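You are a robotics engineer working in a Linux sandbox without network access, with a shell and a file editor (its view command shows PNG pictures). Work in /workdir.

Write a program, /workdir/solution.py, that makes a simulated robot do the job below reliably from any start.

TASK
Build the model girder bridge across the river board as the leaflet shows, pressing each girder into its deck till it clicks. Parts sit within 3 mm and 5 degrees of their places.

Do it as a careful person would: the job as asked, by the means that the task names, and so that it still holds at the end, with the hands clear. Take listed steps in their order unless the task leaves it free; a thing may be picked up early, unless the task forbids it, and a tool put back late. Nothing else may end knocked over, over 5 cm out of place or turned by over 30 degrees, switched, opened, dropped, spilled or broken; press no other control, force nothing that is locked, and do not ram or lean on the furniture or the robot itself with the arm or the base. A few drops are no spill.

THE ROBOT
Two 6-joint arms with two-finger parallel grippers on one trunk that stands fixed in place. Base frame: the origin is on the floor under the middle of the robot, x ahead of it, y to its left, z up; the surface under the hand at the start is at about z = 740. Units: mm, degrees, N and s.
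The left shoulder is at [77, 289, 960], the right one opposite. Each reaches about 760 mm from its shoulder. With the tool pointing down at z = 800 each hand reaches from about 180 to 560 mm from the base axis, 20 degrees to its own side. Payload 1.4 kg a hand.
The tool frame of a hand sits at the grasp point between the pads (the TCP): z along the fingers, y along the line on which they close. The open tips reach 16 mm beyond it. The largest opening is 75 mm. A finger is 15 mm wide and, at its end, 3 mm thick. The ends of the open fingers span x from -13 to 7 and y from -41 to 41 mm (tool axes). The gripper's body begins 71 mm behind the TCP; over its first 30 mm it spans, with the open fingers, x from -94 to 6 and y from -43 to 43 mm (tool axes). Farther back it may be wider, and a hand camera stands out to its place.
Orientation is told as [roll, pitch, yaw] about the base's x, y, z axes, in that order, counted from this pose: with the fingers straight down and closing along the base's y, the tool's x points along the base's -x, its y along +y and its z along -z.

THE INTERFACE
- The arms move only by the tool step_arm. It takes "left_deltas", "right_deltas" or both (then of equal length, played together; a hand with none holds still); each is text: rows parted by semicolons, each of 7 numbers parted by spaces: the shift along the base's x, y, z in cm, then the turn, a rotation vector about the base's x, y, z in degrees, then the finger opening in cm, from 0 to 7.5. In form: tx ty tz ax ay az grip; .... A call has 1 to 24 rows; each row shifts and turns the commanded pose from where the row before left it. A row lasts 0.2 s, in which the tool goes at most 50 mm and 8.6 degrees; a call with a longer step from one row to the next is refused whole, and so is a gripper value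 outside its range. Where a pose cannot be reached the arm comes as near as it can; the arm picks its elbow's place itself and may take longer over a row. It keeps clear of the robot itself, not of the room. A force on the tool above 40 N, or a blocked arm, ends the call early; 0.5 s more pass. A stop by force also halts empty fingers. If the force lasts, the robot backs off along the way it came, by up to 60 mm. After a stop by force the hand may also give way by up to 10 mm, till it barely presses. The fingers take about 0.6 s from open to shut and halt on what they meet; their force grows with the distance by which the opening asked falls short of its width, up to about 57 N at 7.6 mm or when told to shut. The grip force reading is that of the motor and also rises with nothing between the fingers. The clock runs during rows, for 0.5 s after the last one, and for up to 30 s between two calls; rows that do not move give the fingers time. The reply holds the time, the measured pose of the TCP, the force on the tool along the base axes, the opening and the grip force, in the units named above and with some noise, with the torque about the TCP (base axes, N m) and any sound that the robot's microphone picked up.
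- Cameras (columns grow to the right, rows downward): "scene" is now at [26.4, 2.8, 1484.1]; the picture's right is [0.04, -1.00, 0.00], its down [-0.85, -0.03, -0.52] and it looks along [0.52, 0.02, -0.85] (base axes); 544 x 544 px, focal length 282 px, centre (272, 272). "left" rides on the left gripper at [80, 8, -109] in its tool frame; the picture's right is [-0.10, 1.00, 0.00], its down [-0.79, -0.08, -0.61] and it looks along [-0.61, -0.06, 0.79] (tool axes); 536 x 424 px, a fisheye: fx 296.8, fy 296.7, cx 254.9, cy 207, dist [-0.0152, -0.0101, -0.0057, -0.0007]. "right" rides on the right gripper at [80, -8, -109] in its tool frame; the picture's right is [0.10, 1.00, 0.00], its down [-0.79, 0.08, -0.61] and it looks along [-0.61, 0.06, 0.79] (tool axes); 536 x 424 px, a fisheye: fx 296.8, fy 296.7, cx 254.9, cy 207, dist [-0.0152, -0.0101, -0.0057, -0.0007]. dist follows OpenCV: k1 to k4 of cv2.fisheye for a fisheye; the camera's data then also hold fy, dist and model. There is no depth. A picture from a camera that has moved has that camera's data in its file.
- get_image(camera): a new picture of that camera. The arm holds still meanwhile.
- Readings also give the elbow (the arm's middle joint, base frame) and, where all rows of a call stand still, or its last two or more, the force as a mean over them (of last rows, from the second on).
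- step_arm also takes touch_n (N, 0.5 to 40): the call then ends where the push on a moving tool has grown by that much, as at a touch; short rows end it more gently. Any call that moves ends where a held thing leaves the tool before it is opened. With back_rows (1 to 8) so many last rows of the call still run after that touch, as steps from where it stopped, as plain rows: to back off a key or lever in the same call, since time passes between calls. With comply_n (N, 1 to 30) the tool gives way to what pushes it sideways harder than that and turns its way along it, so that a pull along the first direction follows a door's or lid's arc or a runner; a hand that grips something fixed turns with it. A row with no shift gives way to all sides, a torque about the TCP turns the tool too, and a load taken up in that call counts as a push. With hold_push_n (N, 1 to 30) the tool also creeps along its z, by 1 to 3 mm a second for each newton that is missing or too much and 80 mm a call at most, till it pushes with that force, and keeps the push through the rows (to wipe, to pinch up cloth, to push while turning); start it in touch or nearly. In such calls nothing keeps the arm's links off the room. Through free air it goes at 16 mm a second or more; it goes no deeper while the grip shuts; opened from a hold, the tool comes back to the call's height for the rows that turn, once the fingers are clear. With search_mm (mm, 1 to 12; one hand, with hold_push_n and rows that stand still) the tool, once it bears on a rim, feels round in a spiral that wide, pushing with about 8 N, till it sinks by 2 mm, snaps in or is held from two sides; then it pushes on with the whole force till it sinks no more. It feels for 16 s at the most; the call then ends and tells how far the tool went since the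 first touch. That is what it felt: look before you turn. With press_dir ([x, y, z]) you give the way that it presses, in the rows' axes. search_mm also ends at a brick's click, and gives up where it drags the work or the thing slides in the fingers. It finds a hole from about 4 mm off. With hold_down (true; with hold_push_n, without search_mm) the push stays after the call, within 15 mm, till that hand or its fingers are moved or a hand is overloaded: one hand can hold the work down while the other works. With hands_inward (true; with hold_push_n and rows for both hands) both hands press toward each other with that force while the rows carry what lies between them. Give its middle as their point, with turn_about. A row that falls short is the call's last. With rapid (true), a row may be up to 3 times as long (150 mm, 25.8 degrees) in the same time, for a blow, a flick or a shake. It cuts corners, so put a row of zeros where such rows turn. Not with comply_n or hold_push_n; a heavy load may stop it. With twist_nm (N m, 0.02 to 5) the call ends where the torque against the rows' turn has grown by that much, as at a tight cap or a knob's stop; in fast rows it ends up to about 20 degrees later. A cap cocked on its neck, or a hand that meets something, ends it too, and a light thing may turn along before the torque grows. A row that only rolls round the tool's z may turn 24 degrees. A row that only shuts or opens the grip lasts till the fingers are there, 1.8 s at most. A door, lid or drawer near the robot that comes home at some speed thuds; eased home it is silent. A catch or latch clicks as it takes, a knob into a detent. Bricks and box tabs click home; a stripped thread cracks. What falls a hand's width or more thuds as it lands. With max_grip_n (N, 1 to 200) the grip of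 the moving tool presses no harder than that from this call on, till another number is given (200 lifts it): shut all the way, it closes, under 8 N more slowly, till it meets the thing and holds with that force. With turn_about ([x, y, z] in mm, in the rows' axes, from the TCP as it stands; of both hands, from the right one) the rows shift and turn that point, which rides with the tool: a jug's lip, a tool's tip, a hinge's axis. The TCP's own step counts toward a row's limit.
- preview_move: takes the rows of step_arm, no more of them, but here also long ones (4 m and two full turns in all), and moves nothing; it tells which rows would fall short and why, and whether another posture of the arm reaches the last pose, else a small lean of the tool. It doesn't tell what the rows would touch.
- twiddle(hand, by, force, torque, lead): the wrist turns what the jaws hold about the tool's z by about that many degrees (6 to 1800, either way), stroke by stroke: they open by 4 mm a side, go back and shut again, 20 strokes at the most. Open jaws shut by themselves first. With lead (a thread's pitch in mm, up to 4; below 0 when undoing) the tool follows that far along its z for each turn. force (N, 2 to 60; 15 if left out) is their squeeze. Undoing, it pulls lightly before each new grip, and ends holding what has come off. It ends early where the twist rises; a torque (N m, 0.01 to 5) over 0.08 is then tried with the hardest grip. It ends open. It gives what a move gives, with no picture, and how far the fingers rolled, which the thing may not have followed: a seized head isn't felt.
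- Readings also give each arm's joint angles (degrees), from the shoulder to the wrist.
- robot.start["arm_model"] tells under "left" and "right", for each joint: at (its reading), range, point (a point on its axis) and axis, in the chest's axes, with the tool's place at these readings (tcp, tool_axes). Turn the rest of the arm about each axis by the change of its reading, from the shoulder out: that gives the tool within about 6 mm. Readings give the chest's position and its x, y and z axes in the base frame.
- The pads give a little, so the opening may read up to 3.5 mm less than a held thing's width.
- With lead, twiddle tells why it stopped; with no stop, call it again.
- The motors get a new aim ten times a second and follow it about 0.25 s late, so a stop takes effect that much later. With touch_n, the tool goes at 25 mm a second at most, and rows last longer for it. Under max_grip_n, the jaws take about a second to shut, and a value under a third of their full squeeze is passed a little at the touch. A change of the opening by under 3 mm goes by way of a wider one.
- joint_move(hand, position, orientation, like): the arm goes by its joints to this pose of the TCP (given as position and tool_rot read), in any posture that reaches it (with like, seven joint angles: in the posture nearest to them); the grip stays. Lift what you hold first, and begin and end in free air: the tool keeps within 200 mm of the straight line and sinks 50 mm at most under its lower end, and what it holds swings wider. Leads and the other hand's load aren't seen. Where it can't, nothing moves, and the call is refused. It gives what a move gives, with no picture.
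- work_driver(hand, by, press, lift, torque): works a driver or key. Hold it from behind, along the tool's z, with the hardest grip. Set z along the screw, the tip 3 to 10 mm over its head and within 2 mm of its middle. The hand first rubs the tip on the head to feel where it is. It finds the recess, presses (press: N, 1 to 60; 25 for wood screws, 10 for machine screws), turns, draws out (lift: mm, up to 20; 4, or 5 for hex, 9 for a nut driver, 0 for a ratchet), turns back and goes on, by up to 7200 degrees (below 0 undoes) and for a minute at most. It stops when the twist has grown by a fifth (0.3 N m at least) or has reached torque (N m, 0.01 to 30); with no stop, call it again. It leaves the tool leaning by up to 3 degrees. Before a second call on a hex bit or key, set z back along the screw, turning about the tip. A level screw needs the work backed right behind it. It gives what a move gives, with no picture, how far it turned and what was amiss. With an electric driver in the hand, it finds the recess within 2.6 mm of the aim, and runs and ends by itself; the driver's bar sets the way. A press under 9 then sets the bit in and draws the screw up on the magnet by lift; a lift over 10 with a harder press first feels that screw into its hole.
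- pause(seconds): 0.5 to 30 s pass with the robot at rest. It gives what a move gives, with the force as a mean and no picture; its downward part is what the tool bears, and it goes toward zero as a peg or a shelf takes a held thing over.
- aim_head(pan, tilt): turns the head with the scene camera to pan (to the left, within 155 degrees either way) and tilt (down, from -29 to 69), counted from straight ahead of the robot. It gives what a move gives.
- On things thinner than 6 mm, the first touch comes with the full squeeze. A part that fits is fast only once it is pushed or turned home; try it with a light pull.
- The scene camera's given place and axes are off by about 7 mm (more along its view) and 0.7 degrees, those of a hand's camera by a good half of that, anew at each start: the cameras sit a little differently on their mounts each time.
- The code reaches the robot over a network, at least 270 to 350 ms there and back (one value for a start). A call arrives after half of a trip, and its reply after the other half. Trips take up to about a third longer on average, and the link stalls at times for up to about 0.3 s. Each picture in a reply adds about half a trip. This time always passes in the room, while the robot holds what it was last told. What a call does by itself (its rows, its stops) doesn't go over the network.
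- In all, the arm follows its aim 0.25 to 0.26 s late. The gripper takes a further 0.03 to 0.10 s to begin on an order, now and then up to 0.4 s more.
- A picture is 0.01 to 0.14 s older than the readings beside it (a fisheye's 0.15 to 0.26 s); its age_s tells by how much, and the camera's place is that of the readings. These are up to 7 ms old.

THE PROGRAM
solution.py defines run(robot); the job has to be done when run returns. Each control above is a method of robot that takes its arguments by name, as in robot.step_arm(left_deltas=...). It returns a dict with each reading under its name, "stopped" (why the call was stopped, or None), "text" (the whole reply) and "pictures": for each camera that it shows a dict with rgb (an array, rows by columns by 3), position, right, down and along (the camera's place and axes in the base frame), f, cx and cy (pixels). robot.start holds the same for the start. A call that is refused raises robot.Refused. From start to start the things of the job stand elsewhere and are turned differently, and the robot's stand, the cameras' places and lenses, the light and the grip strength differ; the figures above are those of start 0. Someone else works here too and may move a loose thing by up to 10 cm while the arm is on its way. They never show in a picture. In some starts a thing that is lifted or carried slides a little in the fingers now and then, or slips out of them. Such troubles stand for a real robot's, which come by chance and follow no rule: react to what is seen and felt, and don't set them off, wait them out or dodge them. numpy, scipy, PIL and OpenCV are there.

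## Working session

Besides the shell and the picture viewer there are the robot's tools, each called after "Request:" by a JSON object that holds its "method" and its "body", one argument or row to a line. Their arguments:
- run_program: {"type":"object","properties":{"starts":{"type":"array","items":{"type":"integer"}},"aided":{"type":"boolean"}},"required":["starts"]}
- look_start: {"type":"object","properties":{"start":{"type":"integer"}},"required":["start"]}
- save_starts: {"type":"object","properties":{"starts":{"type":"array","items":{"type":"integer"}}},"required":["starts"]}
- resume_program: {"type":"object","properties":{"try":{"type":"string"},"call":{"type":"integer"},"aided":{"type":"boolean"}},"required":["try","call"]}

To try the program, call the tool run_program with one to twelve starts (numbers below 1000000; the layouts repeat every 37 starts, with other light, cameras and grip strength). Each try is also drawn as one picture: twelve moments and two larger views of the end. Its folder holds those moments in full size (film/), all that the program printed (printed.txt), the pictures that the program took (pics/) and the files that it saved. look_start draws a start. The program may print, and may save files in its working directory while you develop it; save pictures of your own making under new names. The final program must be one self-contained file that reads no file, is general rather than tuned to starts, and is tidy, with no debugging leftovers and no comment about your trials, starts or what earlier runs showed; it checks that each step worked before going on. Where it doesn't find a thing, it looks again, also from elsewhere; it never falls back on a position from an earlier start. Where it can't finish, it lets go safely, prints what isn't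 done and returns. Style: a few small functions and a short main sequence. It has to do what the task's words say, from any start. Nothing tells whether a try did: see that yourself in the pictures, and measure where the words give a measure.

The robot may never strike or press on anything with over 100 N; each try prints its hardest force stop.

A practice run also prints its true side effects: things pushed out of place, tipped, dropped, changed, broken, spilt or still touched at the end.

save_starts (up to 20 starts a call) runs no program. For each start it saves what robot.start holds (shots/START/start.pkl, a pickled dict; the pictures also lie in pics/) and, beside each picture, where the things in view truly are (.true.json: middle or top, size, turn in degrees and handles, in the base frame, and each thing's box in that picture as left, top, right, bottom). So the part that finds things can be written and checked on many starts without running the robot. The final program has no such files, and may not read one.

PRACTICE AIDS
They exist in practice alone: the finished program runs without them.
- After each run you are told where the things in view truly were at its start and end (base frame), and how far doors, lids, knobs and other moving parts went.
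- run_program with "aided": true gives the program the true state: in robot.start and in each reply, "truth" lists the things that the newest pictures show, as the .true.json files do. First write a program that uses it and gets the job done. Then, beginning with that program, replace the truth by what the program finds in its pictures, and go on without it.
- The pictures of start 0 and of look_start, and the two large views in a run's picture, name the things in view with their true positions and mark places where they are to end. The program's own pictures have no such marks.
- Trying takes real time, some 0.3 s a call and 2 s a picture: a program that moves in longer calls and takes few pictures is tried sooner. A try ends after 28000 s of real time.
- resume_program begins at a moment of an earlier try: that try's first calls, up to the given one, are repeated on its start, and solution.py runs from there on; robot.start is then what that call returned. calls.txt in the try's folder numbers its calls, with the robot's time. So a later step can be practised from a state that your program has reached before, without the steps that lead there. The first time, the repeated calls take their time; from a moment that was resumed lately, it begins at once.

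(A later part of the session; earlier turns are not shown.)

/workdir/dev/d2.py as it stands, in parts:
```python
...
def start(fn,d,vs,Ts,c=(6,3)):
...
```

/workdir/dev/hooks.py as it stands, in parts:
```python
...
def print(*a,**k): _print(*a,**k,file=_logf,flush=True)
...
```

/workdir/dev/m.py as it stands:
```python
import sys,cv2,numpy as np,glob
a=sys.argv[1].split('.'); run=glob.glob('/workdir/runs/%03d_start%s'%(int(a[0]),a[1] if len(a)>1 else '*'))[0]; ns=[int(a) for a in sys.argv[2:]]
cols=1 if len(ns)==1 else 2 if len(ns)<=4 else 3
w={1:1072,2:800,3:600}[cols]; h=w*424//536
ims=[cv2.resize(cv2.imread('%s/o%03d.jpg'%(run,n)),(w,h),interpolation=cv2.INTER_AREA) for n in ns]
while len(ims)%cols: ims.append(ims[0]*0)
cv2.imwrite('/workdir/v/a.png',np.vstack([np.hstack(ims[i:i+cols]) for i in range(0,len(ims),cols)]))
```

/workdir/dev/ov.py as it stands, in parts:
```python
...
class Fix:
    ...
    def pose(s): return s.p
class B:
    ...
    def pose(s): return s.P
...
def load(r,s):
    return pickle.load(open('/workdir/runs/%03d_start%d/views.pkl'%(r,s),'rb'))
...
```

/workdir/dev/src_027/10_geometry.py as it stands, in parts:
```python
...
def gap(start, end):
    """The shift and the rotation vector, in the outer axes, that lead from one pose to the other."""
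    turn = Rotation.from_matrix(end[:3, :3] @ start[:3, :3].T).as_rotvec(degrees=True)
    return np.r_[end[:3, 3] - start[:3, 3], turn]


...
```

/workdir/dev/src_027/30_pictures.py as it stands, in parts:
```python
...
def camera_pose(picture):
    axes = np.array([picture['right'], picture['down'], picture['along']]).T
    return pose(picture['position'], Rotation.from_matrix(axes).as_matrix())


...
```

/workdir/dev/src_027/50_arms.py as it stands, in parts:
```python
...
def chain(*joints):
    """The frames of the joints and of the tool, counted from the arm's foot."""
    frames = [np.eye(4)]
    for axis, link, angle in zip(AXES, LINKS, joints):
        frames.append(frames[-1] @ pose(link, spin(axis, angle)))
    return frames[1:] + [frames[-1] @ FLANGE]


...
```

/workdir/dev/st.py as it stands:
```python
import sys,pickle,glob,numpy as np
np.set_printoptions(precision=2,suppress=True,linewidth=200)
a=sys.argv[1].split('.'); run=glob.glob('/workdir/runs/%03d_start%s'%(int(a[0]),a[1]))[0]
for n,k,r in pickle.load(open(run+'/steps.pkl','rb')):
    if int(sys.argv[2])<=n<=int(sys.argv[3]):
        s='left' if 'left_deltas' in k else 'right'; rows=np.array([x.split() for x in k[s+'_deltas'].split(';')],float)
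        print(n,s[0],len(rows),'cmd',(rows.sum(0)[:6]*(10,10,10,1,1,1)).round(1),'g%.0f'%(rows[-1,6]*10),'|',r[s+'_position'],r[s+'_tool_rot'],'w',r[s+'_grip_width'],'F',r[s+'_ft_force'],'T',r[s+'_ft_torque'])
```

```bash
cd /workdir; sed -n 618,682p runs/027_start9/log.txt | cut -c1-170; echo; sed -n 368,384p runs/027_start3/log.txt | cut -c1-170
```

```text
  #705 river board ok 0.51/69 0.51/71 0.52/74 d[0.2 0.5 -1 0 0.1 -0.1] err[18 2.9 0.2 0.7]
  #707 river board ok 0.48/64 0.49/67 0.50/69 d[0.4 0.3 -0.9 0 0.1 -0.1] err[19.2 3.2 0.2 0.6]
  #709 river board ok 0.48/65 0.48/67 0.49/69 d[0.1 0 -0.6 0 0 0] err[19.8 2.9 0.2 0.6]
  #711 river board ok 0.49/69 0.50/71 0.51/73 d[-0.3 -0.1 -0.3 0 0 0] err[19.4 2.5 0.2 0.7]
  #713 river board ok 0.49/69 0.49/68 0.50/70 d[0 0 0.2 0 0 0] err[19.4 2.3 0.2 0.7]
  #715 river board ok 0.49/68 0.50/69 0.50/71 d[0 0.1 0.2 0 0 0] err[19.4 2.3 0.2 0.7]
  #717 river board ok 0.50/68 0.50/69 0.50/70 d[0 0 0.4 0 0 0.1] err[18.5 2.3 0.2 0.7]
  #719 river board ok 0.50/70 0.50/70 0.51/71 d[0 0 0.2 0 0 0] err[18.2 2.5 0.2 0.7]
  #721 river board ok 0.50/70 0.50/70 0.51/71 d[0 0 -0.3 0 0 0] err[18.9 2.7 0.2 0.7]
  #723 river board ok 0.49/68 0.49/68 0.50/70 d[0 0 0.2 0 0 0.1] err[18.3 2.6 0.2 0.8]
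  #725 river board ok 0.51/73 0.51/73 0.51/74 d[0 -0.3 0 0 0 -0.1] err[18.7 2.2 0.2 0.7]
  #727 river board ok 0.50/72 0.50/73 0.51/73 d[0.1 0.2 0.4 0 -0.1 0.1] err[18.2 2.4 0.2 0.8]
  #729 river board ok 0.51/75 0.51/77 0.52/78 d[0 -0.3 0 0 0 -0.1] err[18.4 2.3 0.2 0.7]
  #731 river board ok 0.51/74 0.51/74 0.51/75 d[0 0.1 0.1 0 0 0.1] err[18.4 2.3 0.2 0.8]
  #733 river board ok 0.50/73 0.51/74 0.52/78 d[-0.1 0 -0.3 0 0 0] err[18 2.1 0.2 0.7]
  #735 river board ok 0.50/73 0.51/73 0.51/74 d[0 -0.1 0.3 0 0 0] err[17.7 2.1 0.2 0.7]
   dragged river board goal 630 [599.7 -78.8 739.5] yaw -1.3 calls 48 [-0.4 0 -0.6 -11.3 -5.3 -3] [-18.5 -2.8 3.1] [510.9 -79.3 768.2]
Trying again: the river board does not slide.
   TRUTH [([582.0, -81.0, 755.0], -92.0, 0)]
  swing right 743 at [489 -210.4 940.8] miss [1.2 1.8 -1.2 0.9 -0.1 0.2] q [9 23 -3 50 18 -41]
  #744 river board ok 0.52/444 0.52/441 0.52/442 d[-3.8 0.6 -0.3 0.1 -0.4 0.1] err[16.3 2.1 0.7 0.8]
  #744 river board ok 0.53/174 0.53/175 0.53/174 0.22/-378 0.53/174 0.09/-644 0.53/175 0.08/-670 0.22/-435 d[0 0 0 0 0 0] err[16.3 2.1 0.7 0.8]
   TRUTH [([582.0, -81.0, 755.0], -92.0, 0)]
  take river board right 139 16.0 [-88 0 18] [0 -1 0] [0.3 0 -1]
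  swing right 746 at [494.7 -78.9 812.9] miss [0.7 -0.6 -2.1 -0.8 -0.3 0.6] q [35 48 -15 45 -9 -55]
  #747 river board ok 0.49/48 0.49/49 0.49/47 0.48/46 0.28/-154 0.32/-117 0.07/-298 0.49/48 0.32/-118 d[-1.9 1.7 -0.4 0.1 0.1 0.5] err[15.4 2.6 0.7 1.1]
  move right 748 calls 1 miss [0.5 -0.3 -0.1 -0.2 0 -0.1] F [-1 -0.8 2.2] q3 -14
  #749 river board ok 0.46/94 0.46/95 0.46/96 d[1 -2.1 0.5 -0.1 -0.1 -0.4] err[15.8 2.1 0.8 1]
  move right 750 calls 1 miss [0.9 0.7 0.6 0.1 -0.1 -0.2] F [-3.9 -2.5 0.4] q3 -15
  #751 river board ok 0.55/84 0.56/86 0.56/86 d[-0.4 -0.3 0 -0.1 0.1 0] err[15.9 2.1 0.9 1]
  move right 752 calls 1 miss [-0.9 -0.4 0.4 -0.1 0 -0.1] F [-5 -3.8 1.7] q3 -16
  #754 river board ok 0.56/83 0.56/83 0.55/82 d[-0.2 0 0.4 -0.1 0.1 -0.1] err[16.9 1.9 1 0.9]
  #756 river board ok 0.56/82 0.56/82 0.56/83 d[-0.2 0 0.1 0 0.1 0] err[17.5 2 1 0.8]
  #758 river board ok 0.55/79 0.56/80 0.56/81 d[0 0.3 0.2 0 0 -0.1] err[18.1 1.9 1.1 0.8]
  #760 river board ok 0.56/82 0.56/82 0.56/83 d[-0.2 -0.1 0.1 0 0 -0.1] err[18.4 2 1.1 0.7]
  #762 river board ok 0.56/81 0.56/82 0.56/82 d[0 0.1 0.1 0 0 0] err[19.2 2 1.1 0.7]
  #764 river board ok 0.57/85 0.58/86 0.57/85 d[-0.1 -0.1 0 0 0 -0.1] err[19.7 1.8 1.1 0.5]
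  #766 river board ok 0.56/83 0.56/84 0.56/83 d[0 0.3 -0.1 0 0 0.1] err[20 2.1 1.1 0.6]
  #768 river board ok 0.54/80 0.54/80 0.54/80 d[0.1 0 -0.2 0 0 0] err[20.7 2.1 1.1 0.6]
  #770 river board ok 0.54/83 0.54/83 0.54/84 d[0.1 -0.2 0.7 0 -0.1 0] err[19.8 2.1 1.2 0.6]
  #772 river board ok 0.53/85 0.54/86 0.55/91 d[0 -0.1 -0.5 0 0 0] err[19.9 1.9 1.1 0.6]
  #774 river board ok 0.54/85 0.53/84 0.54/87 d[0 0 0.3 0 0 0] err[20.5 1.7 1.2 0.6]
  #776 river board ok 0.54/86 0.54/87 0.56/92 d[-0.1 -0.3 0.3 0 -0.1 0] err[19.8 1.5 1.2 0.6]
  #778 river board ok 0.54/95 0.54/95 0.55/96 d[0.7 -0.4 1.7 0.2 -0.4 -0.2] err[18.1 1.4 1.3 0.4]
   dragged river board goal 630 [636.3 -79.5 740.6] yaw -1.6 calls 26 [-0.4 -0.4 -0.2 -8.9 -3.6 -2.6] [-2.4 6 2.6] [546.7 -79.1 768.1]
  swing right 783 at [525.7 -154.5 904.8] miss [0.9 2.2 -0.9 1 -0.6 -0.1] q [19 19 21 2 -4 0]
  #784 river board ok 0.57/647 0.57/649 0.57/651 d[-3.4 0.7 -0.5 0.1 0.5 0.1] err[17.5 1.3 1.5 0.4]
  #784 abutment ok 0.62/28 0.64/30 d[0.1 0.1 0 0 0 0.1] err[18 -0.1 0.2 0.1]
  #784 abutment ok 0.57/18 0.57/17 d[0 0 0 0 0 0] err[16.2 1.9 1.6 0.4]
  #784 footing ok 0.55/21 0.54/21 d[0 0 0 0 0 0] err[16.6 0.3 1.8 0.3]
  #784 pier ok 0.64/9 0.65/10 d[0 0 0 0 0 0] err[17.8 0.8 1.6 0.3]
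  #784 deck ok 0.30/-1 0.31/2 d[-1.6 -0.1 0.1 0 -0.1 0.2] err[16 0.2 1.2 0.4]
  #784 deck NO 0.26/-7 0.24/-10 d[0 0 0 0 0 0] err
  #784 girder ok 0.70/47 0.68/47 d[0.1 -0.1 0 0 0 0] err[16.2 2.1 1 0.4]
  #784 girder ok 0.62/72 0.61/60 d[-0.1 0.1 0.1 0 0 0] err[17 0.9 0.4 0.3]
  #784 girder ok 0.67/76 0.68/79 d[0 0 0 0 0 0] err[15.5 1.3 0.5 0.4]
  #784 girder ok 0.66/116 0.67/117 d[-0.3 -0.1 0.1 0 0 0] err[16.6 0 -0.2 0.3]
  #784 bracing ok 0.68/10 0.69/10 d[0 0 0 0 0 0] err[16.2 2 0.8 0.4]
  #784 bracing ok 0.58/16 0.58/16 d[-0.1 0 0 0 0 0] err[17.3 -0.1 0.3 0]
  swing right 786 at [552 -223.8 938] miss [0 -0.5 -3 -0.3 0.3 0.3] q [10 32 -15 45 -2 1]
  #787 river board ok 0.58/626 0.58/626 0.58/626 d[-2.8 1.1 -1.9 -0.2 0.2 0.2] err[17.2 1.6 1.3 0.4]
  #787 deck NO 0.23/-12 0.23/-12 d[0 0 0 0 0 0] err
  swing right 789 at [270 -440 975] miss [1.3 -2.9 1.3 -0.3 -0.2 0.2] q [-33 4 12 77 -2 1]
  swing left 792 at [535.6 18.6 905.9] miss [0.7 -0.8 -0.4 0 -0.2 0] q [-31 31 4 6 -1 2]
  #793 river board ok 0.58/640 0.58/640 0.58/639 d[-3 0.1 -0.6 0 0.3 0.4] err[16.5 2.3 1.5 0.7]

  #440 girder ok 0.73/171 0.73/171 0.73/171 d[0.1 -0.1 0 0 0 0] err[-6.4 -3.5 -0.4 0]
   miss 440 [-0.1 0.2 0.8 0.1 0.3 -0.2] [-5.7 1.4 -1.4]
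  take rack right 45 1.5 [-25 0 20] [-0.1 1 -0.2] [0 -0.2 -1]
  swing left 443 at [270 440 975] miss [-2.4 -1.3 0.8 -0.8 -0.1 0.1] q [34 8 8 73 -1 2]
  swing right 445 at [491 -446.5 817.3] miss [7.9 -1.5 -4.9 -0.3 -1.3 2.1] q [-20 43 -11 49 -11 67]
  #446 rack ok 0.09/-175 0.12/-158 0.58/73 0.09/-173 0.12/-124 0.12/-135 0.07/-192 0.49/24 0.06/-249 d[-22.9 7.1 -17.2 1.2 3.3 0.2] err[-14.2 -3.4 -1.3 0]
  move right 447 calls 1 miss [0 -1.2 0.6 0.3 0.2 0.2] F [2.6 -1.1 12.5] q3 -6
  #448 rack ok 0.10/-86 0.15/-63 0.53/99 d[16 -5.2 10.8 -0.7 -2.1 0] err[-5.1 -8.3 1.3 0]
Trying again: the right hand bears on something.
   TRUTH [([523.0, -449.0, 750.0], -85.0, 0)]
  swing right 454 at [472.9 -391.5 897.6] miss [1.5 -2.2 -0.2 -0.2 -0.2 0.7] q [-10 25 2 43 -14 38]
  #455 river board ok 0.57/140 0.57/142 0.57/143 d[-2.5 -1.2 -0.2 -0.4 0.1 0] err[-6.4 -4 0.7 0.3]
  #455 rack ok 0.69/170 0.69/169 0.68/168 0.07/-241 0.09/-234 0.09/-239 0.09/-245 0.68/169 0.09/-242 d[3 2.3 -2.7 -0.1 -0.1 -0.1] err[-4.6 -6.5 -0.9 -0.2]
  swing right 457 at [444.4 -482.4 895.4] miss [0.3 2 -3.4 0.2 0 -0.3] q [-27 27 -2 48 15 -52]
  #458 river board ok 0.75/160 0.75/162 0.76/163 d[-0.8 -1.1 -0.1 0.1 0 -0.1] err[-6.9 -4.7 0.7 0]
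  #458 rack ok 0.70/178 0.70/179 0.70/178 0.70/177 0.70/177 0.07/-207 0.10/-239 0.30/-95 0.09/-144 d[-1.5 0.5 2.5 -0.3 -0.1 0] err[-5.6 -5.8 1.2 -0.2]
   TRUTH [([524.0, -449.0, 750.0], -85.0, 0)]
```

```bash
cd /workdir; sed -n 598,617p runs/027_start9/log.txt | cut -c1-150; python dev/st.py 27.9 686 737 | cut -c1-175; python dev/m.py 27.9 689 711 735 747
```

```text
  #672 rack ok 0.82/87 0.82/87 0.82/87 d[0.1 0.1 0.3 0 -0.1 0.1] err[17.1 2.4 -0.2 1.4]
  #674 rack ok 0.82/86 0.82/86 0.82/86 d[-0.2 0 0 0 0 0.2] err[16.5 1.4 -0.2 0.5]
  #676 rack ok 0.82/86 0.82/86 0.82/86 d[-0.1 0 -0.1 0 0 0] err[17.1 2.1 -0.2 0.5]
   dragged rack goal 545 [543.1 -456.9 740.5] yaw -9.5 calls 12 [0.2 -0.2 0.4 -0.4 -0.4 0.7] [-5.4 1 -0.1] [518.6 -452.5 768.1]
  take river board right 139 12.9 [-88 0 18] [0 -1 0] [0.3 0 -1]
  swing right 681 at [454.3 -79.2 813.6] miss [-0.2 1.1 -3.7 0.3 0.2 0.6] q [38 42 -3 42 -11 -52]
  #682 river board ok 0.55/116 0.55/115 0.55/114 0.03/-615 0.04/-240 0.03/-283 0.03/-577 0.04/-555 0.08/-409 d[-0.1 -0.8 0.4 -0.1 0.2 0] err[14.4 2.2 
  move right 683 calls 1 miss [-0.3 -0.6 -1.4 -0.3 0.1 0.4] F [-1.2 -0.4 0.8] q3 -3
  #684 river board ok 0.50/131 0.50/130 0.50/130 d[0.3 -0.9 0.2 0 0 -0.2] err[14.5 2.1 0.2 0.9]
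  move right 685 calls 1 miss [0.7 0.1 1.2 0 -0.1 0.1] F [0.1 0.7 1.1] q3 -4
  #686 river board ok 0.57/96 0.57/96 0.57/96 d[0 -0.3 -0.1 -0.1 0 0] err[14.5 2.1 0.2 0.9]
  move right 687 calls 1 miss [-1 -1.3 -0.2 -0.2 0.2 -0.1] F [-4.5 -2.5 0.9] q3 -4
  #689 river board ok 0.58/96 0.58/97 0.58/96 d[-0.4 0.3 0.4 -0.1 0 0] err[15.3 1.5 0.2 0.8]
  #691 river board ok 0.59/94 0.59/96 0.59/95 d[-0.1 0.4 0.4 0 0 0] err[15.7 1.8 0.2 0.8]
  #693 river board ok 0.59/92 0.58/92 0.58/92 d[-0.1 0 0.3 0 0 0] err[16.1 1.9 0.2 0.8]
  #695 river board ok 0.59/90 0.59/91 0.59/92 d[0 0.1 0.2 0 0 0] err[16.4 2.2 0.2 0.7]
  #697 river board ok 0.59/89 0.59/88 0.59/89 d[-0.1 -0.1 0.3 0 0 -0.1] err[16.8 1.7 0.2 0.6]
  #699 river board ok 0.58/86 0.58/87 0.58/87 d[-0.1 0.1 0.3 0 0 0.1] err[17 1.9 0.2 0.7]
  #701 river board ok 0.59/90 0.59/91 0.59/91 d[-0.1 0 0.1 0 0 0] err[16.6 1.7 0.2 0.7]
  #703 river board ok 0.56/83 0.56/82 0.56/83 d[0 0.2 -0.3 0 0 0.1] err[17.3 1.8 0.2 0.7]
687 r 2 cmd [ 0.7 -0.2  1.2 -0.1 -0.   0.2] g14 | [459.2, -79.4, 767.4] [-14.2, 1.9, 89.6] w 13.7 F [-4.5, -2.5, 0.9] T [-0.01, -0.06, -0.04]
688 r 2 cmd [11.4  1.2  1.7  0.2 -1.3  0.2] g14 | [460.3, -80.3, 766.9] [-13.1, 2.2, 89.5] w 13.7 F [-7.1, -1.5, 2.1] T [0.01, -0.06, -0.05]
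690 r 2 cmd [ 6.6  1.2  2.3  0.2 -1.3  0.2] g14 | [460.9, -80.5, 766.5] [-12.9, 2.2, 89.7] w 13.6 F [-7.9, -1.9, 1.4] T [0.01, -0.04, -0.08]
692 r 2 cmd [ 6.   1.2  2.4  0.2 -1.4  0.1] g14 | [461.5, -80.5, 766.9] [-12.7, 2.1, 89.7] w 13.3 F [-10.6, -1.6, 1.3] T [-0.01, -0.04, -0.05]
694 r 2 cmd [ 6.   1.2  2.5  0.2 -1.3  0.1] g14 | [461.9, -80.2, 767.1] [-12.7, 2.1, 89.7] w 13.2 F [-11.1, -2.9, 0.3] T [0.07, 0.01, -0.06]
696 r 2 cmd [ 5.7  1.1  2.5  0.2 -1.3  0.1] g14 | [462.4, -80.5, 767.4] [-12.6, 2.0, 89.6] w 13.3 F [-12.6, -2.3, -1.2] T [-0.05, 0.01, -0.04]
698 r 2 cmd [ 5.8  1.2  2.7  0.2 -1.4  0.1] g14 | [462.9, -80.4, 767.6] [-12.5, 2.0, 89.6] w 13.2 F [-14.8, -3.6, -0.6] T [-0.06, 0.08, -0.07]
700 r 2 cmd [ 5.7  1.1  2.8  0.2 -1.4  0.1] g14 | [463.5, -80.6, 767.7] [-12.6, 2.0, 89.7] w 12.8 F [-13.6, -0.2, -1.3] T [0.02, 0.09, -0.1]
702 r 2 cmd [ 5.8  1.   2.8  0.2 -1.3  0.1] g14 | [465.1, -80.8, 768.4] [-12.8, 1.9, 89.6] w 12.7 F [-13.4, 0.3, -0.6] T [0.0, 0.17, -0.05]
704 r 2 cmd [ 5.1  0.6  1.6  0.1 -0.8  0. ] g14 | [468.0, -80.4, 769.0] [-13.1, 1.8, 89.6] w 12.7 F [-8.4, 4.4, 1.2] T [-0.05, 0.25, -0.07]
706 r 2 cmd [ 3.  -0.3 -0.9 -0.   0.1 -0. ] g14 | [471.2, -80.6, 769.7] [-13.4, 1.7, 89.6] w 12.7 F [-17.3, -2.5, 3.0] T [0.07, 0.22, -0.05]
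708 r 2 cmd [ 3.3 -0.2 -0.8 -0.   0.1  0. ] g14 | [474.5, -80.8, 769.6] [-13.4, 1.6, 89.6] w 12.7 F [-17.2, -1.9, 3.3] T [0.04, 0.12, -0.08]
710 r 2 cmd [ 3.5  0.  -0.5  0.   0.   0. ] g14 | [475.4, -81.1, 769.4] [-12.7, 2.0, 89.5] w 12.7 F [-20.3, -3.0, 6.0] T [-0.07, 0.18, -0.03]
712 r 2 cmd [ 0.9 -0.  -0.2 -0.  -0.  -0. ] g14 | [476.6, -81.1, 769.2] [-12.6, 2.0, 89.5] w 12.7 F [-17.2, -0.5, 4.8] T [-0.06, 0.22, -0.08]
714 r 2 cmd [ 1.2  0.1  0.2  0.  -0.1 -0. ] g14 | [477.7, -81.2, 769.0] [-12.6, 2.0, 89.5] w 12.7 F [-17.2, -0.9, 3.9] T [-0.08, 0.22, -0.08]
716 r 2 cmd [ 1.1  0.   0.2  0.  -0.  -0. ] g14 | [479.1, -81.0, 769.0] [-12.6, 2.0, 89.5] w 12.7 F [-18.0, -1.3, 2.6] T [-0.03, 0.19, -0.08]
718 r 2 cmd [ 1.4  0.1  0.4  0.  -0.1 -0. ] g14 | [480.8, -80.8, 769.2] [-12.7, 1.9, 89.5] w 12.8 F [-14.3, 0.2, 2.3] T [0.0, 0.22, -0.04]
720 r 2 cmd [ 1.8  0.   0.2  0.  -0.   0. ] g14 | [482.4, -80.6, 768.9] [-12.8, 1.9, 89.5] w 12.7 F [-17.9, -3.1, 2.5] T [0.03, 0.11, -0.06]
722 r 2 cmd [ 1.6 -0.1 -0.2 -0.   0.  -0. ] g14 | [484.8, -80.7, 769.1] [-12.8, 1.9, 89.6] w 12.8 F [-18.8, -2.9, 3.9] T [0.01, 0.18, -0.06]
724 r 2 cmd [ 2.5 -0.   0.2  0.  -0.   0. ] g14 | [487.3, -80.8, 769.2] [-12.9, 1.9, 89.5] w 12.8 F [-17.7, -2.4, 2.7] T [0.03, 0.16, -0.05]
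726 r 2 cmd [ 2.5 -0.1  0.  -0.  -0.  -0. ] g14 | [489.9, -80.7, 769.7] [-13.1, 1.8, 89.6] w 12.8 F [-17.5, -2.7, 2.4] T [-0.04, 0.2, -0.05]
728 r 2 cmd [ 2.7  0.   0.4  0.  -0.1  0. ] g14 | [493.1, -80.5, 770.0] [-13.0, 1.8, 89.5] w 12.8 F [-16.8, -1.8, 2.8] T [-0.03, 0.22, -0.09]
730 r 2 cmd [ 3.3 -0.1  0.  -0.  -0.  -0. ] g14 | [496.1, -80.6, 769.6] [-13.1, 1.8, 89.6] w 12.8 F [-10.0, 4.1, 4.4] T [-0.05, 0.19, -0.06]
732 r 2 cmd [ 3.1 -0.   0.1 -0.  -0.   0. ] g14 | [498.6, -80.8, 769.2] [-13.1, 1.7, 89.6] w 12.7 F [-22.2, -4.6, 6.5] T [0.09, 0.03, -0.03]
734 r 2 cmd [ 2.6 -0.1 -0.3  0.   0.   0. ] g14 | [501.4, -80.7, 769.3] [-13.2, 1.7, 89.5] w 12.8 F [-18.5, -2.8, 3.1] T [-0.04, 0.21, -0.06]
736 r 6 cmd [-50.5 -10.3 -18.   -1.3  12.7  -1. ] g14 | [497.9, -81.3, 767.6] [-12.0, 1.5, 89.7] w 13.8 F [1.0, 2.0, 0.4] T [0.01, 0.1, -0.03]
737 r 5 cmd [0. 0. 0. 0. 0. 0.] g30 | [491.1, -81.8, 766.3] [-10.5, 1.8, 89.9] w 29.5 F [-2.2, 1.1, 0.3] T [-0.01, 0.06, -0.03]
```

View /workdir/v/a.png

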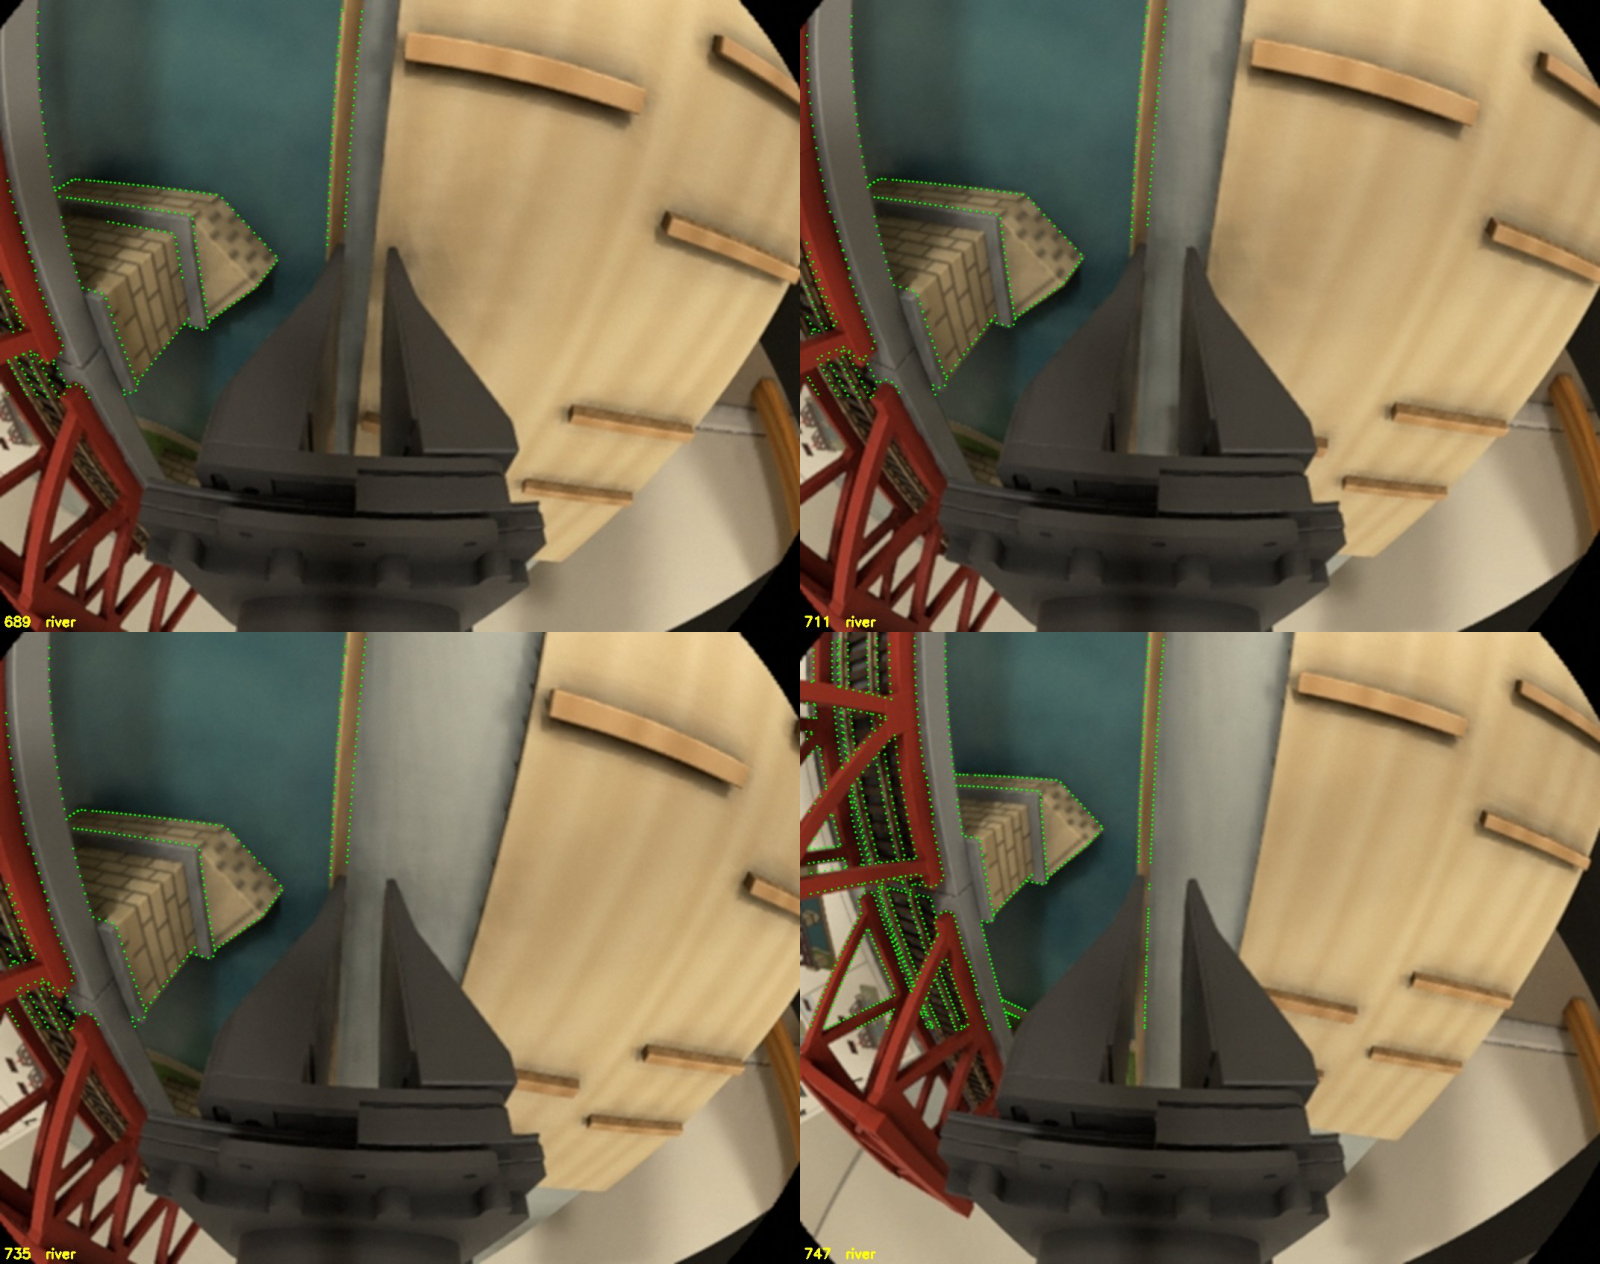

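```bash
cd /workdir; python dev/st.py 27.3 443 453 | cut -c1-175; python dev/m.py 27.3 446 448 455 458; sed -n 384,392p runs/027_start3/log.txt | cut -c1-170
```

```text
443 l 8 cmd [-61.   19.5 -19.5  -4.3   4.2   8.3] g75 | [284.8, 451.9, 972.9] [-0.7, -1.8, 32.6] w 74.5 F [2.7, 1.5, 0.7] T [0.07, 0.02, 0.05]
445 r 14 cmd [ -81.  -241.7 -112.7  -52.4    0.9   -1.8] g30 | [491.7, -448.5, 826.4] [3.3, -13.0, -88.3] w 30.0 F [1.9, 0.3, 0.3] T [0.05, -0.01, -0.01]
447 r 6 cmd [-11.4  -0.6 -48.7   0.8   2.2   2.3] g30 | [483.6, -449.0, 780.9] [2.1, -12.7, -86.0] w 29.9 F [2.6, -1.1, 12.5] T [0.09, 0.02, -0.05]
449 r 3 cmd [ 14.7  -9.7 -11.2  -0.5  -1.8   0.2] g30 | [485.4, -450.7, 776.7] [1.1, -10.3, -84.3] w 29.8 F [-1.9, -0.4, 26.0] T [0.22, 0.11, 0.06]
450 r 3 cmd [-12.9   8.    7.    2.8   3.    1.3] g30 | [485.2, -450.4, 778.9] [0.8, -9.4, -83.8] w 29.8 F [2.5, -2.0, 14.2] T [0.12, 0.08, 0.0]
451 r 5 cmd [0. 0. 0. 0. 0. 0.] g46 | [479.1, -449.8, 779.0] [-0.3, -9.0, -83.5] w 45.8 F [-0.8, -2.5, 16.8] T [0.17, -0.14, -0.03]
452 r 6 cmd [ 4.4  5.6 54.4  0.1 -0.1  0. ] g46 | [485.8, -445.8, 821.7] [-0.2, -9.5, -83.3] w 46.0 F [0.1, -0.3, -1.3] T [0.04, -0.02, 0.0]
   TRUTH [([524.0, -449.0, 750.0], -85.0, 0)]
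  take rack right 49 3.9 [-25 0 20] [-0.1 1 0.2] [0 0.2 -1]
  swing right 461 at [494 -464.5 818.4] miss [0.2 0.7 0 0.3 0.4 -0.6] q [-28 58 -33 65 7 56]
  #462 rack ok 0.60/74 0.60/75 0.60/75 0.11/-136 0.10/-105 0.09/-142 0.10/-143 0.13/-95 0.07/-158 d[-0.2 -2.8 2.3 0.2 0 -0.1] err[-5.6 -6.3 1.4 0]
  move right 464 calls 2 miss [0.5 0.5 0.4 0.1 -0.4 0.1] F [-0.6 0 1.3] q3 -30
  #465 rack ok 0.58/125 0.57/124 0.57/125 d[-0.5 1.3 -0.6 0.2 0.2 0.2] err[-5.5 -6.2 1.3 0.1]
  move right 467 calls 2 miss [-0.9 0 -1.5 0 0.2 0.2] F [-4 2.5 6.2] q3 -27
  #468 rack ok 0.55/105 0.55/106 0.55/106 d[-0.2 0.8 -0.8 0.1 0.1 0.1] err[-5.5 -6.1 1.2 0.2]
  move right 471 calls 3 miss [-0.1 -0.4 -0.8 -0.3 0.3 0.1] F [3.9 -3.2 14] q3 -27
```

View /workdir/v/a.png

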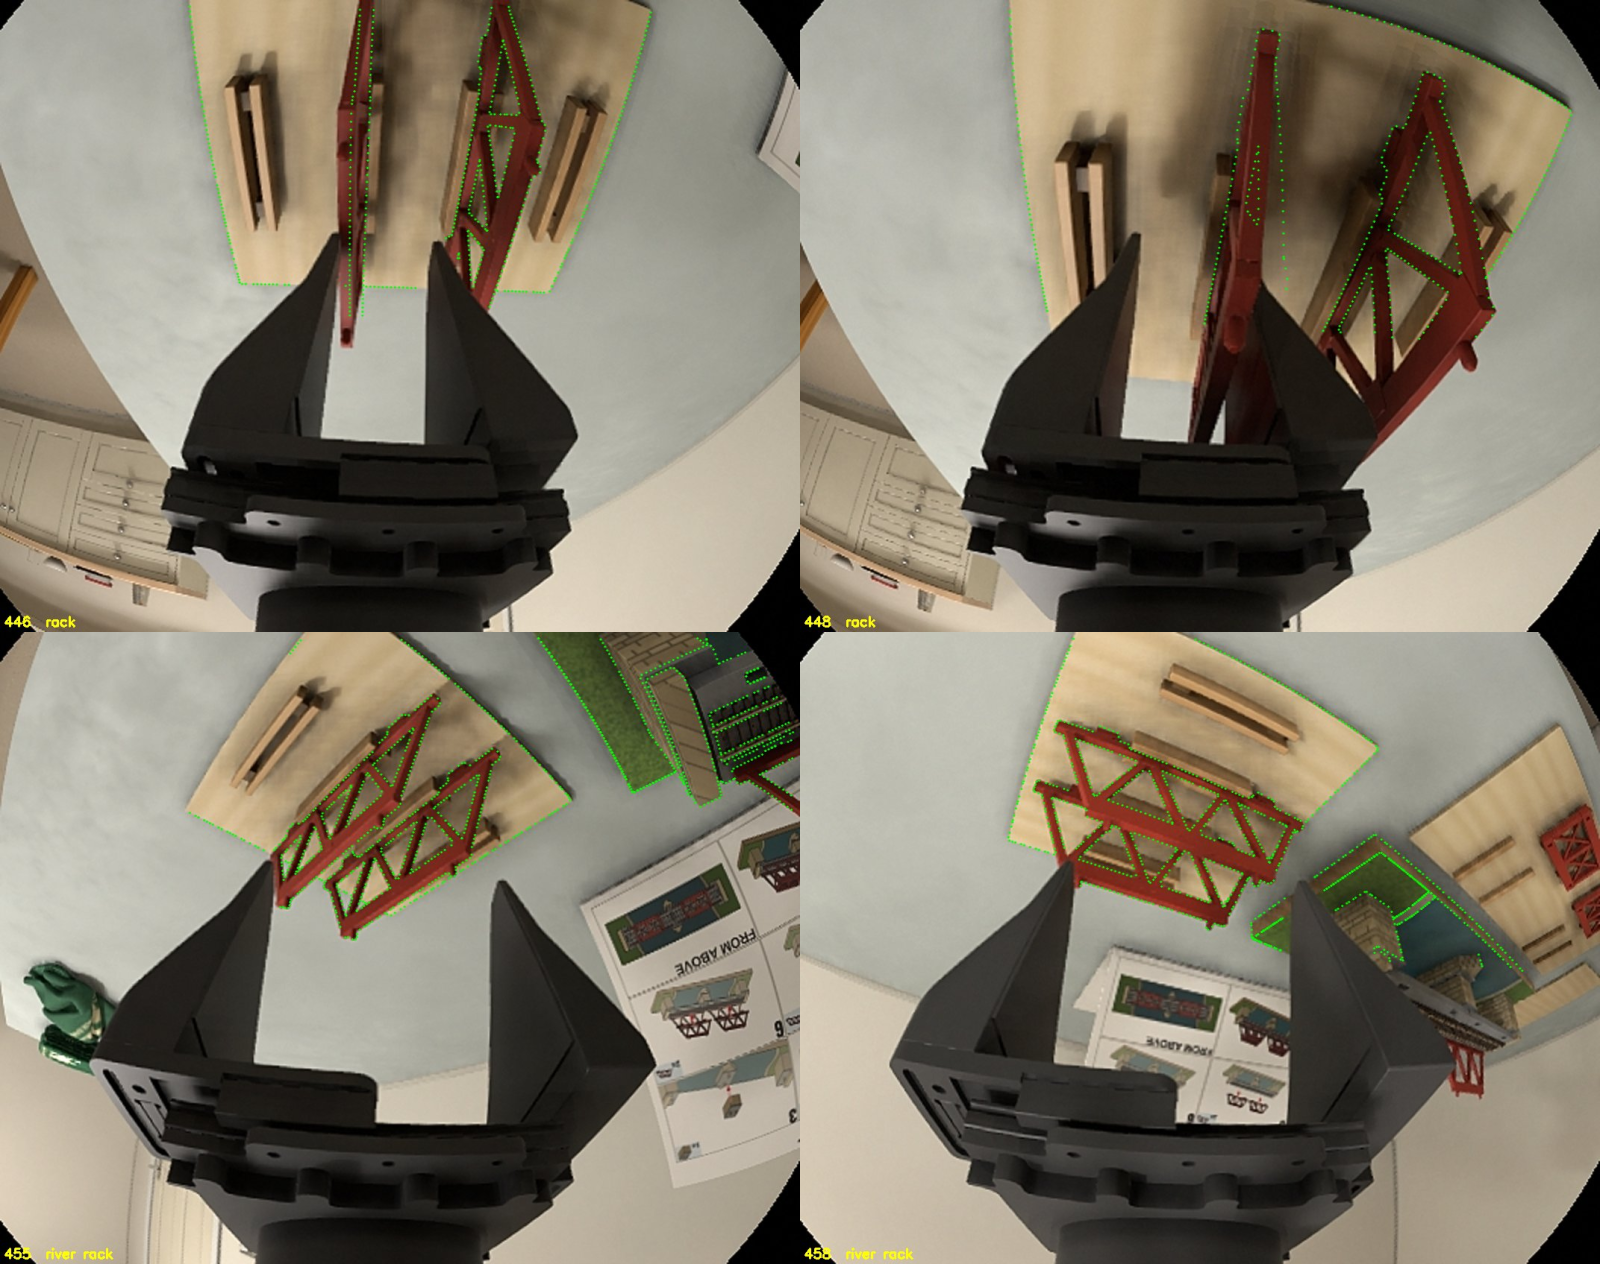

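```bash
cd /workdir/dev; cat > q9.py <<'E'
from ov import *
for d in sorted(glob.glob('/workdir/runs/027_start*')):
    s=int(d.split('start')[1]); V=load(27,s); st=pickle.load(open(d+'/start.pkl','rb')); out=[]; big=[]
    br={}
    for v in V:
        if not v['arm']: continue
        side=-1 if v['arm']=='right' else 1; T=pose((60,300*side,960))@chain(*v['joints'])[-1]; C=camera_pose(v['picture'])
        br.setdefault(v['arm'],inv(T)@C); g=gap(T,C@inv(br[v['arm']])); out.append(norm(g[:3]))
        if out[-1]>2.5: big.append((v['no'],g[:3].round(1).tolist()))
    print(s,np.percentile(out,(50,90,99,100)).round(2).tolist(),big)
print([k for k in V[20]['picture']],V[20]['picture'].get('age_s'))
E
python q9.py; cd ..; sed -n '150,160p;192,236p' runs/027_start17/log.txt | cut -c1-170
```

```text
1 [1.24, 1.87, 2.14, 2.28] []
17 [0.78, 1.45, 1.78, 3.24] [(82, [3.0, 0.9, 0.7])]
24 [1.08, 1.53, 1.79, 1.94] []
26 [1.26, 1.97, 2.68, 21.89] [(84, [3.6, -0.8, 1.1]), (402, [-0.7, -2.5, -0.7]), (518, [-14.6, -9.5, -13.3])]
3 [0.82, 1.91, 3.43, 7.49] [(84, [5.4, 1.4, 1.5]), (184, [-1.9, -1.7, -1.0]), (446, [2.1, -3.5, 6.2])]
5 [1.11, 1.94, 2.39, 2.99] [(467, [-2.6, -1.2, -0.8]), (578, [-0.7, 0.9, 2.4])]
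8 [1.01, 1.9, 2.29, 4.16] [(79, [3.8, -1.5, 0.7])]
9 [0.92, 1.62, 1.99, 2.42] []
['position', 'right', 'down', 'along', 'f', 'cx', 'cy', 'fy', 'dist', 'model', 'age_s', 'rgb'] 0.234
   miss 188 [-0.1 0.2 0.1 0.2 0.2 0.3] [4 1.3 -0.2]
== install abutment [0 182.6 20] call 188 t 336.7 cpu 78
  take abutment left 431 22.6 [0 -8 69] [-0.6 -0.4 -0.6] [0.5 0.4 -0.8]
  swing right 190 at [270 -440 975] miss [1.7 0 -2 0.3 -0.8 -0.1] q [-34 4 10 73 -4 1]
  swing left 192 at [595.7 470.8 856.5] miss [-0.5 0.6 0.7 0.2 0.3 0.7] q [14 46 -14 18 12 -12]
  #193 abutment ok 0.12/-61 0.12/-60 0.15/-55 0.76/67 0.50/11 0.50/12 0.50/14 0.26/-40 0.75/67 0.26/-45 0.17/-60 0.17/-62 0.16/-55 0.31/-22 0.19/-51 d[26.5 -68.2 -0.4 0.4
Trying again: the abutment is not where it was.
   TRUTH [([667.0, 421.0, 773.0], 32.0, 0), ([548.0, -193.0, 793.0], -91.0, 0)]
  swing right 201 at [270 -440 975] miss [0.9 -0.6 -0.9 -0.2 -0.3 -0.1] q [-34 4 10 73 -3 1]
  swing left 203 at [592.7 406.3 894.7] miss [1.7 -1.5 -3.2 -0.2 0.2 -0.9] q [10 47 -30 42 2 0]
  #204 river board ok 0.81/70 0.81/70 0.82/70 d[-0.8 -1.8 1.2 -0.2 0 -0.2] err[-2.9 5.7 0.7 -0.1]
  #235 abutment ok 0.78/65 0.78/65 0.78/65 0.78/65 0.51/14 0.52/16 0.49/10 0.30/-25 0.50/12 0.33/-18 0.35/-14 0.29/-24 0.31/-22 0.34/-18 0.28/-30 d[-0.5 3 -0.6 -0.1 0 0.2
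  move left 236 calls 1 miss [-0.9 -0.3 -0.2 -0.1 -0.1 -0.2] F [-7.5 -0.5 1.1] q3 -27
  #237 abutment ok 0.78/80 0.78/80 0.78/80 d[0.5 0.4 0.8 0 -0.1 0] err[-5.9 8.3 3.9 0.4]
  move left 238 calls 1 miss [0.9 -0.6 -0.2 -0.2 -0.1 -0.3] F [-6.9 -0.2 1.1] q3 -32
  #239 abutment ok 0.76/72 0.76/72 0.76/73 d[0 0.4 0.6 0 -0.1 0] err[-5.9 8.4 3.9 0.4]
  move left 241 calls 2 miss [-1.1 -0.3 0.1 0 0.6 0.3] F [6.1 0.6 2] q3 -31
  #244 abutment ok 0.77/81 0.77/81 0.78/81 d[0.4 0 0.4 -0.1 0 0.2] err[-5.8 8.5 5.7 0.6]
   STOP 246 stopped in row 9 (left hand): the held thing left the tool; the commanded pose is now the measured one
Trying again: the left arm was stopped in row 9 (left hand): the held thing left the tool; the commanded pose is now the measured one.
   TRUTH [([611.0, 369.0, 766.0], 51.0, 89), ([548.0, -193.0, 793.0], -91.0, 0)]
  swing right 254 at [270 -440 975] miss [0.8 -0.5 -1.1 -0.4 -0.5 0.1] q [-34 4 10 73 -3 1]
  swing left 256 at [571.9 235.3 966.4] miss [0.6 0 0.7 -0.1 -0.2 -0.5] q [-13 35 -23 44 24 -30]
  #257 river board NO 0.00/-4 0.00/-4 0.00/-4 d[0 0 0 0 0 0] err
  #257 abutment NO 0.08/-70 0.09/-68 0.10/-65 0.34/-14 0.32/-19 0.25/-32 0.31/-18 0.20/-42 0.34/-15 0.43/-1 0.45/1 0.24/-23 0.22/-22 0.23/-25 0.25/-25 d[0 0 0 0 0 0] err
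   TRUTH [([611.0, 369.0, 766.0], 51.0, 89), ([548.0, -193.0, 793.0], -91.0, 0)]
== install abutment [0 182.6 20] call 257 t 456.9 cpu 104
  swing left 259 at [535.8 230.4 896.3] miss [0.4 -0.1 -0.6 -0.3 0.2 0.4] q [-13 36 -12 42 20 -35]
  #260 river board ok 0.82/229 0.82/229 0.82/229 d[-0.5 1.9 0.5 0.2 0.1 0.3] err[-3.1 5.9 0.8 0]
  #260 abutment ok 0.07/-68 0.20/-28 0.37/-8 0.37/-8 0.24/-20 0.30/-13 0.15/-38 0.68/39 0.58/20 0.50/10 0.28/-22 0.19/-40 0.40/-5 d[18.9 140.6 -90 60.6 -68.2 16.4] err[-5
  swing left 262 at [550.6 338.4 884.9] miss [-0.6 -1.3 -2.3 0 0 -0.8] q [3 46 -28 52 7 -16]
  #263 river board ok 0.81/234 0.81/234 0.81/233 d[-1 -0.1 1 0 -0.2 -0.2] err[-3.2 5.9 0.8 0]
  #263 abutment ok 0.75/65 0.30/-30 0.19/-51 0.19/-43 0.14/-52 0.26/-39 0.35/-20 0.48/6 0.22/-24 0.21/-34 0.23/-31 0.20/-33 0.21/-33 d[-0.6 0.2 0.3 0.2 -0.1 0.3] err[-5.8
  take abutment left 419 62.1 [24 13 33] [-0.7 0.5 -0.5] [0.4 -0.3 -0.9]
  swing left 265 at [600.2 381 827.8] miss [1 0.5 -1.8 -0.4 -0.3 -0.1] q [11 59 -38 48 -22 48]
  #266 abutment ok 0.78/70 0.78/70 0.78/71 0.17/-64 0.17/-61 0.28/-26 0.23/-45 0.18/-56 0.14/-73 0.43/-1 0.18/-49 0.16/-51 0.40/-7 0.19/-46 0.18/-46 d[-0.1 1.2 3.5 0.1 -0
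  move left 267 calls 1 miss [0.1 -0.8 -0.4 0 0 0.7] F [-6.7 -1.3 -0.3] q3 -41
  #268 abutment ok 0.79/92 0.79/93 0.79/92 d[0.8 -2.7 1 -0.1 0 -0.2] err[-6.2 7 0.4 1.2]
  move left 270 calls 2 miss [-1 0.4 -1.3 -0.1 0.2 -0.1] F [-7.5 -1.6 1.2] q3 -43
  #271 abutment ok 0.79/83 0.79/83 0.79/83 d[-0.2 0.2 0.8 0.1 0.1 0] err[-6.2 7 0.5 1.2]
  move left 272 calls 1 miss [0.7 0.5 0.5 0.1 -0.3 -0.1] F [-7.4 -2.1 0.5] q3 -43
  #275 abutment ok 0.78/82 0.78/81 0.78/81 d[-1.9 -0.1 0.6 0.1 1.6 -0.8] err[-4.9 7.8 2.7 30.4]
  swing left 278 at [420.5 1.7 878.2] miss [-3 0.4 -6.4 -0.7 0.3 -0.2] q [-19 54 21 -72 -69 -86]
  swing right 280 at [302.4 13.3 968.5] miss [-1.6 0.8 0.8 0.1 0.2 -0.4] q [67 11 11 43 -48 61]
  #281 abutment ok 0.70/59 0.70/60 0.71/60 d[2.9 -0.3 1.3 0.1 0.6 0.5] err[-2.3 4.1 0.4 0.7]
  take abutment right 39 38.2 [-22 0 42] [0.9 -0.5 0.2] [0.1 -0.1 -1]
   TEXT 282 ['right hand would fall short: row 18, 19, 20, 21, 22, 23, 24 (row 18: the arm would meet the other arm; short by 12.0 mm and 10.0 degrees; no clear posture r
   TEXT 283 ['right hand would fall short: row 19, 20, 21, 22, 23, 24 (row 19: the arm would meet the other arm; short by 10.0 mm and 5.0 degrees; no clear posture reache
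   TEXT 284 ['right hand would fall short: row 20, 21, 22, 23, 24 (row 20: the arm would meet the other arm; short by 3.0 mm and 1.0 degrees; no clear posture reaches the
   TEXT 285 ['right hand would fall short: row 18, 19, 20, 21, 22, 23, 24 (row 18: the arm would meet the other arm; short by 10.0 mm and 6.0 degrees; no clear posture re
   TEXT 286 ['right hand would fall short: row 23, 24 (row 23: the arm would meet the other arm; short by 8.0 mm and 1.0 degrees; no clear posture reaches the last pose f
   TEXT 287 ['right hand would fall short: row 23, 24 (row 23: the arm would meet the other arm; short by 7.0 mm and 1.0 degrees; no clear posture reaches the last pose f
Trying again: the right arm finds no way.
   TRUTH [([405.0, -7.0, 884.0], 60.0, 1), ([548.0, -193.0, 793.0], -91.0, 0)]
   TRUTH [([405.0, -7.0, 906.0], 60.0, 1), ([548.0, -193.0, 793.0], -91.0, 0)]
== install abutment [0 182.6 20] call 292 t 513.6 cpu 115
```

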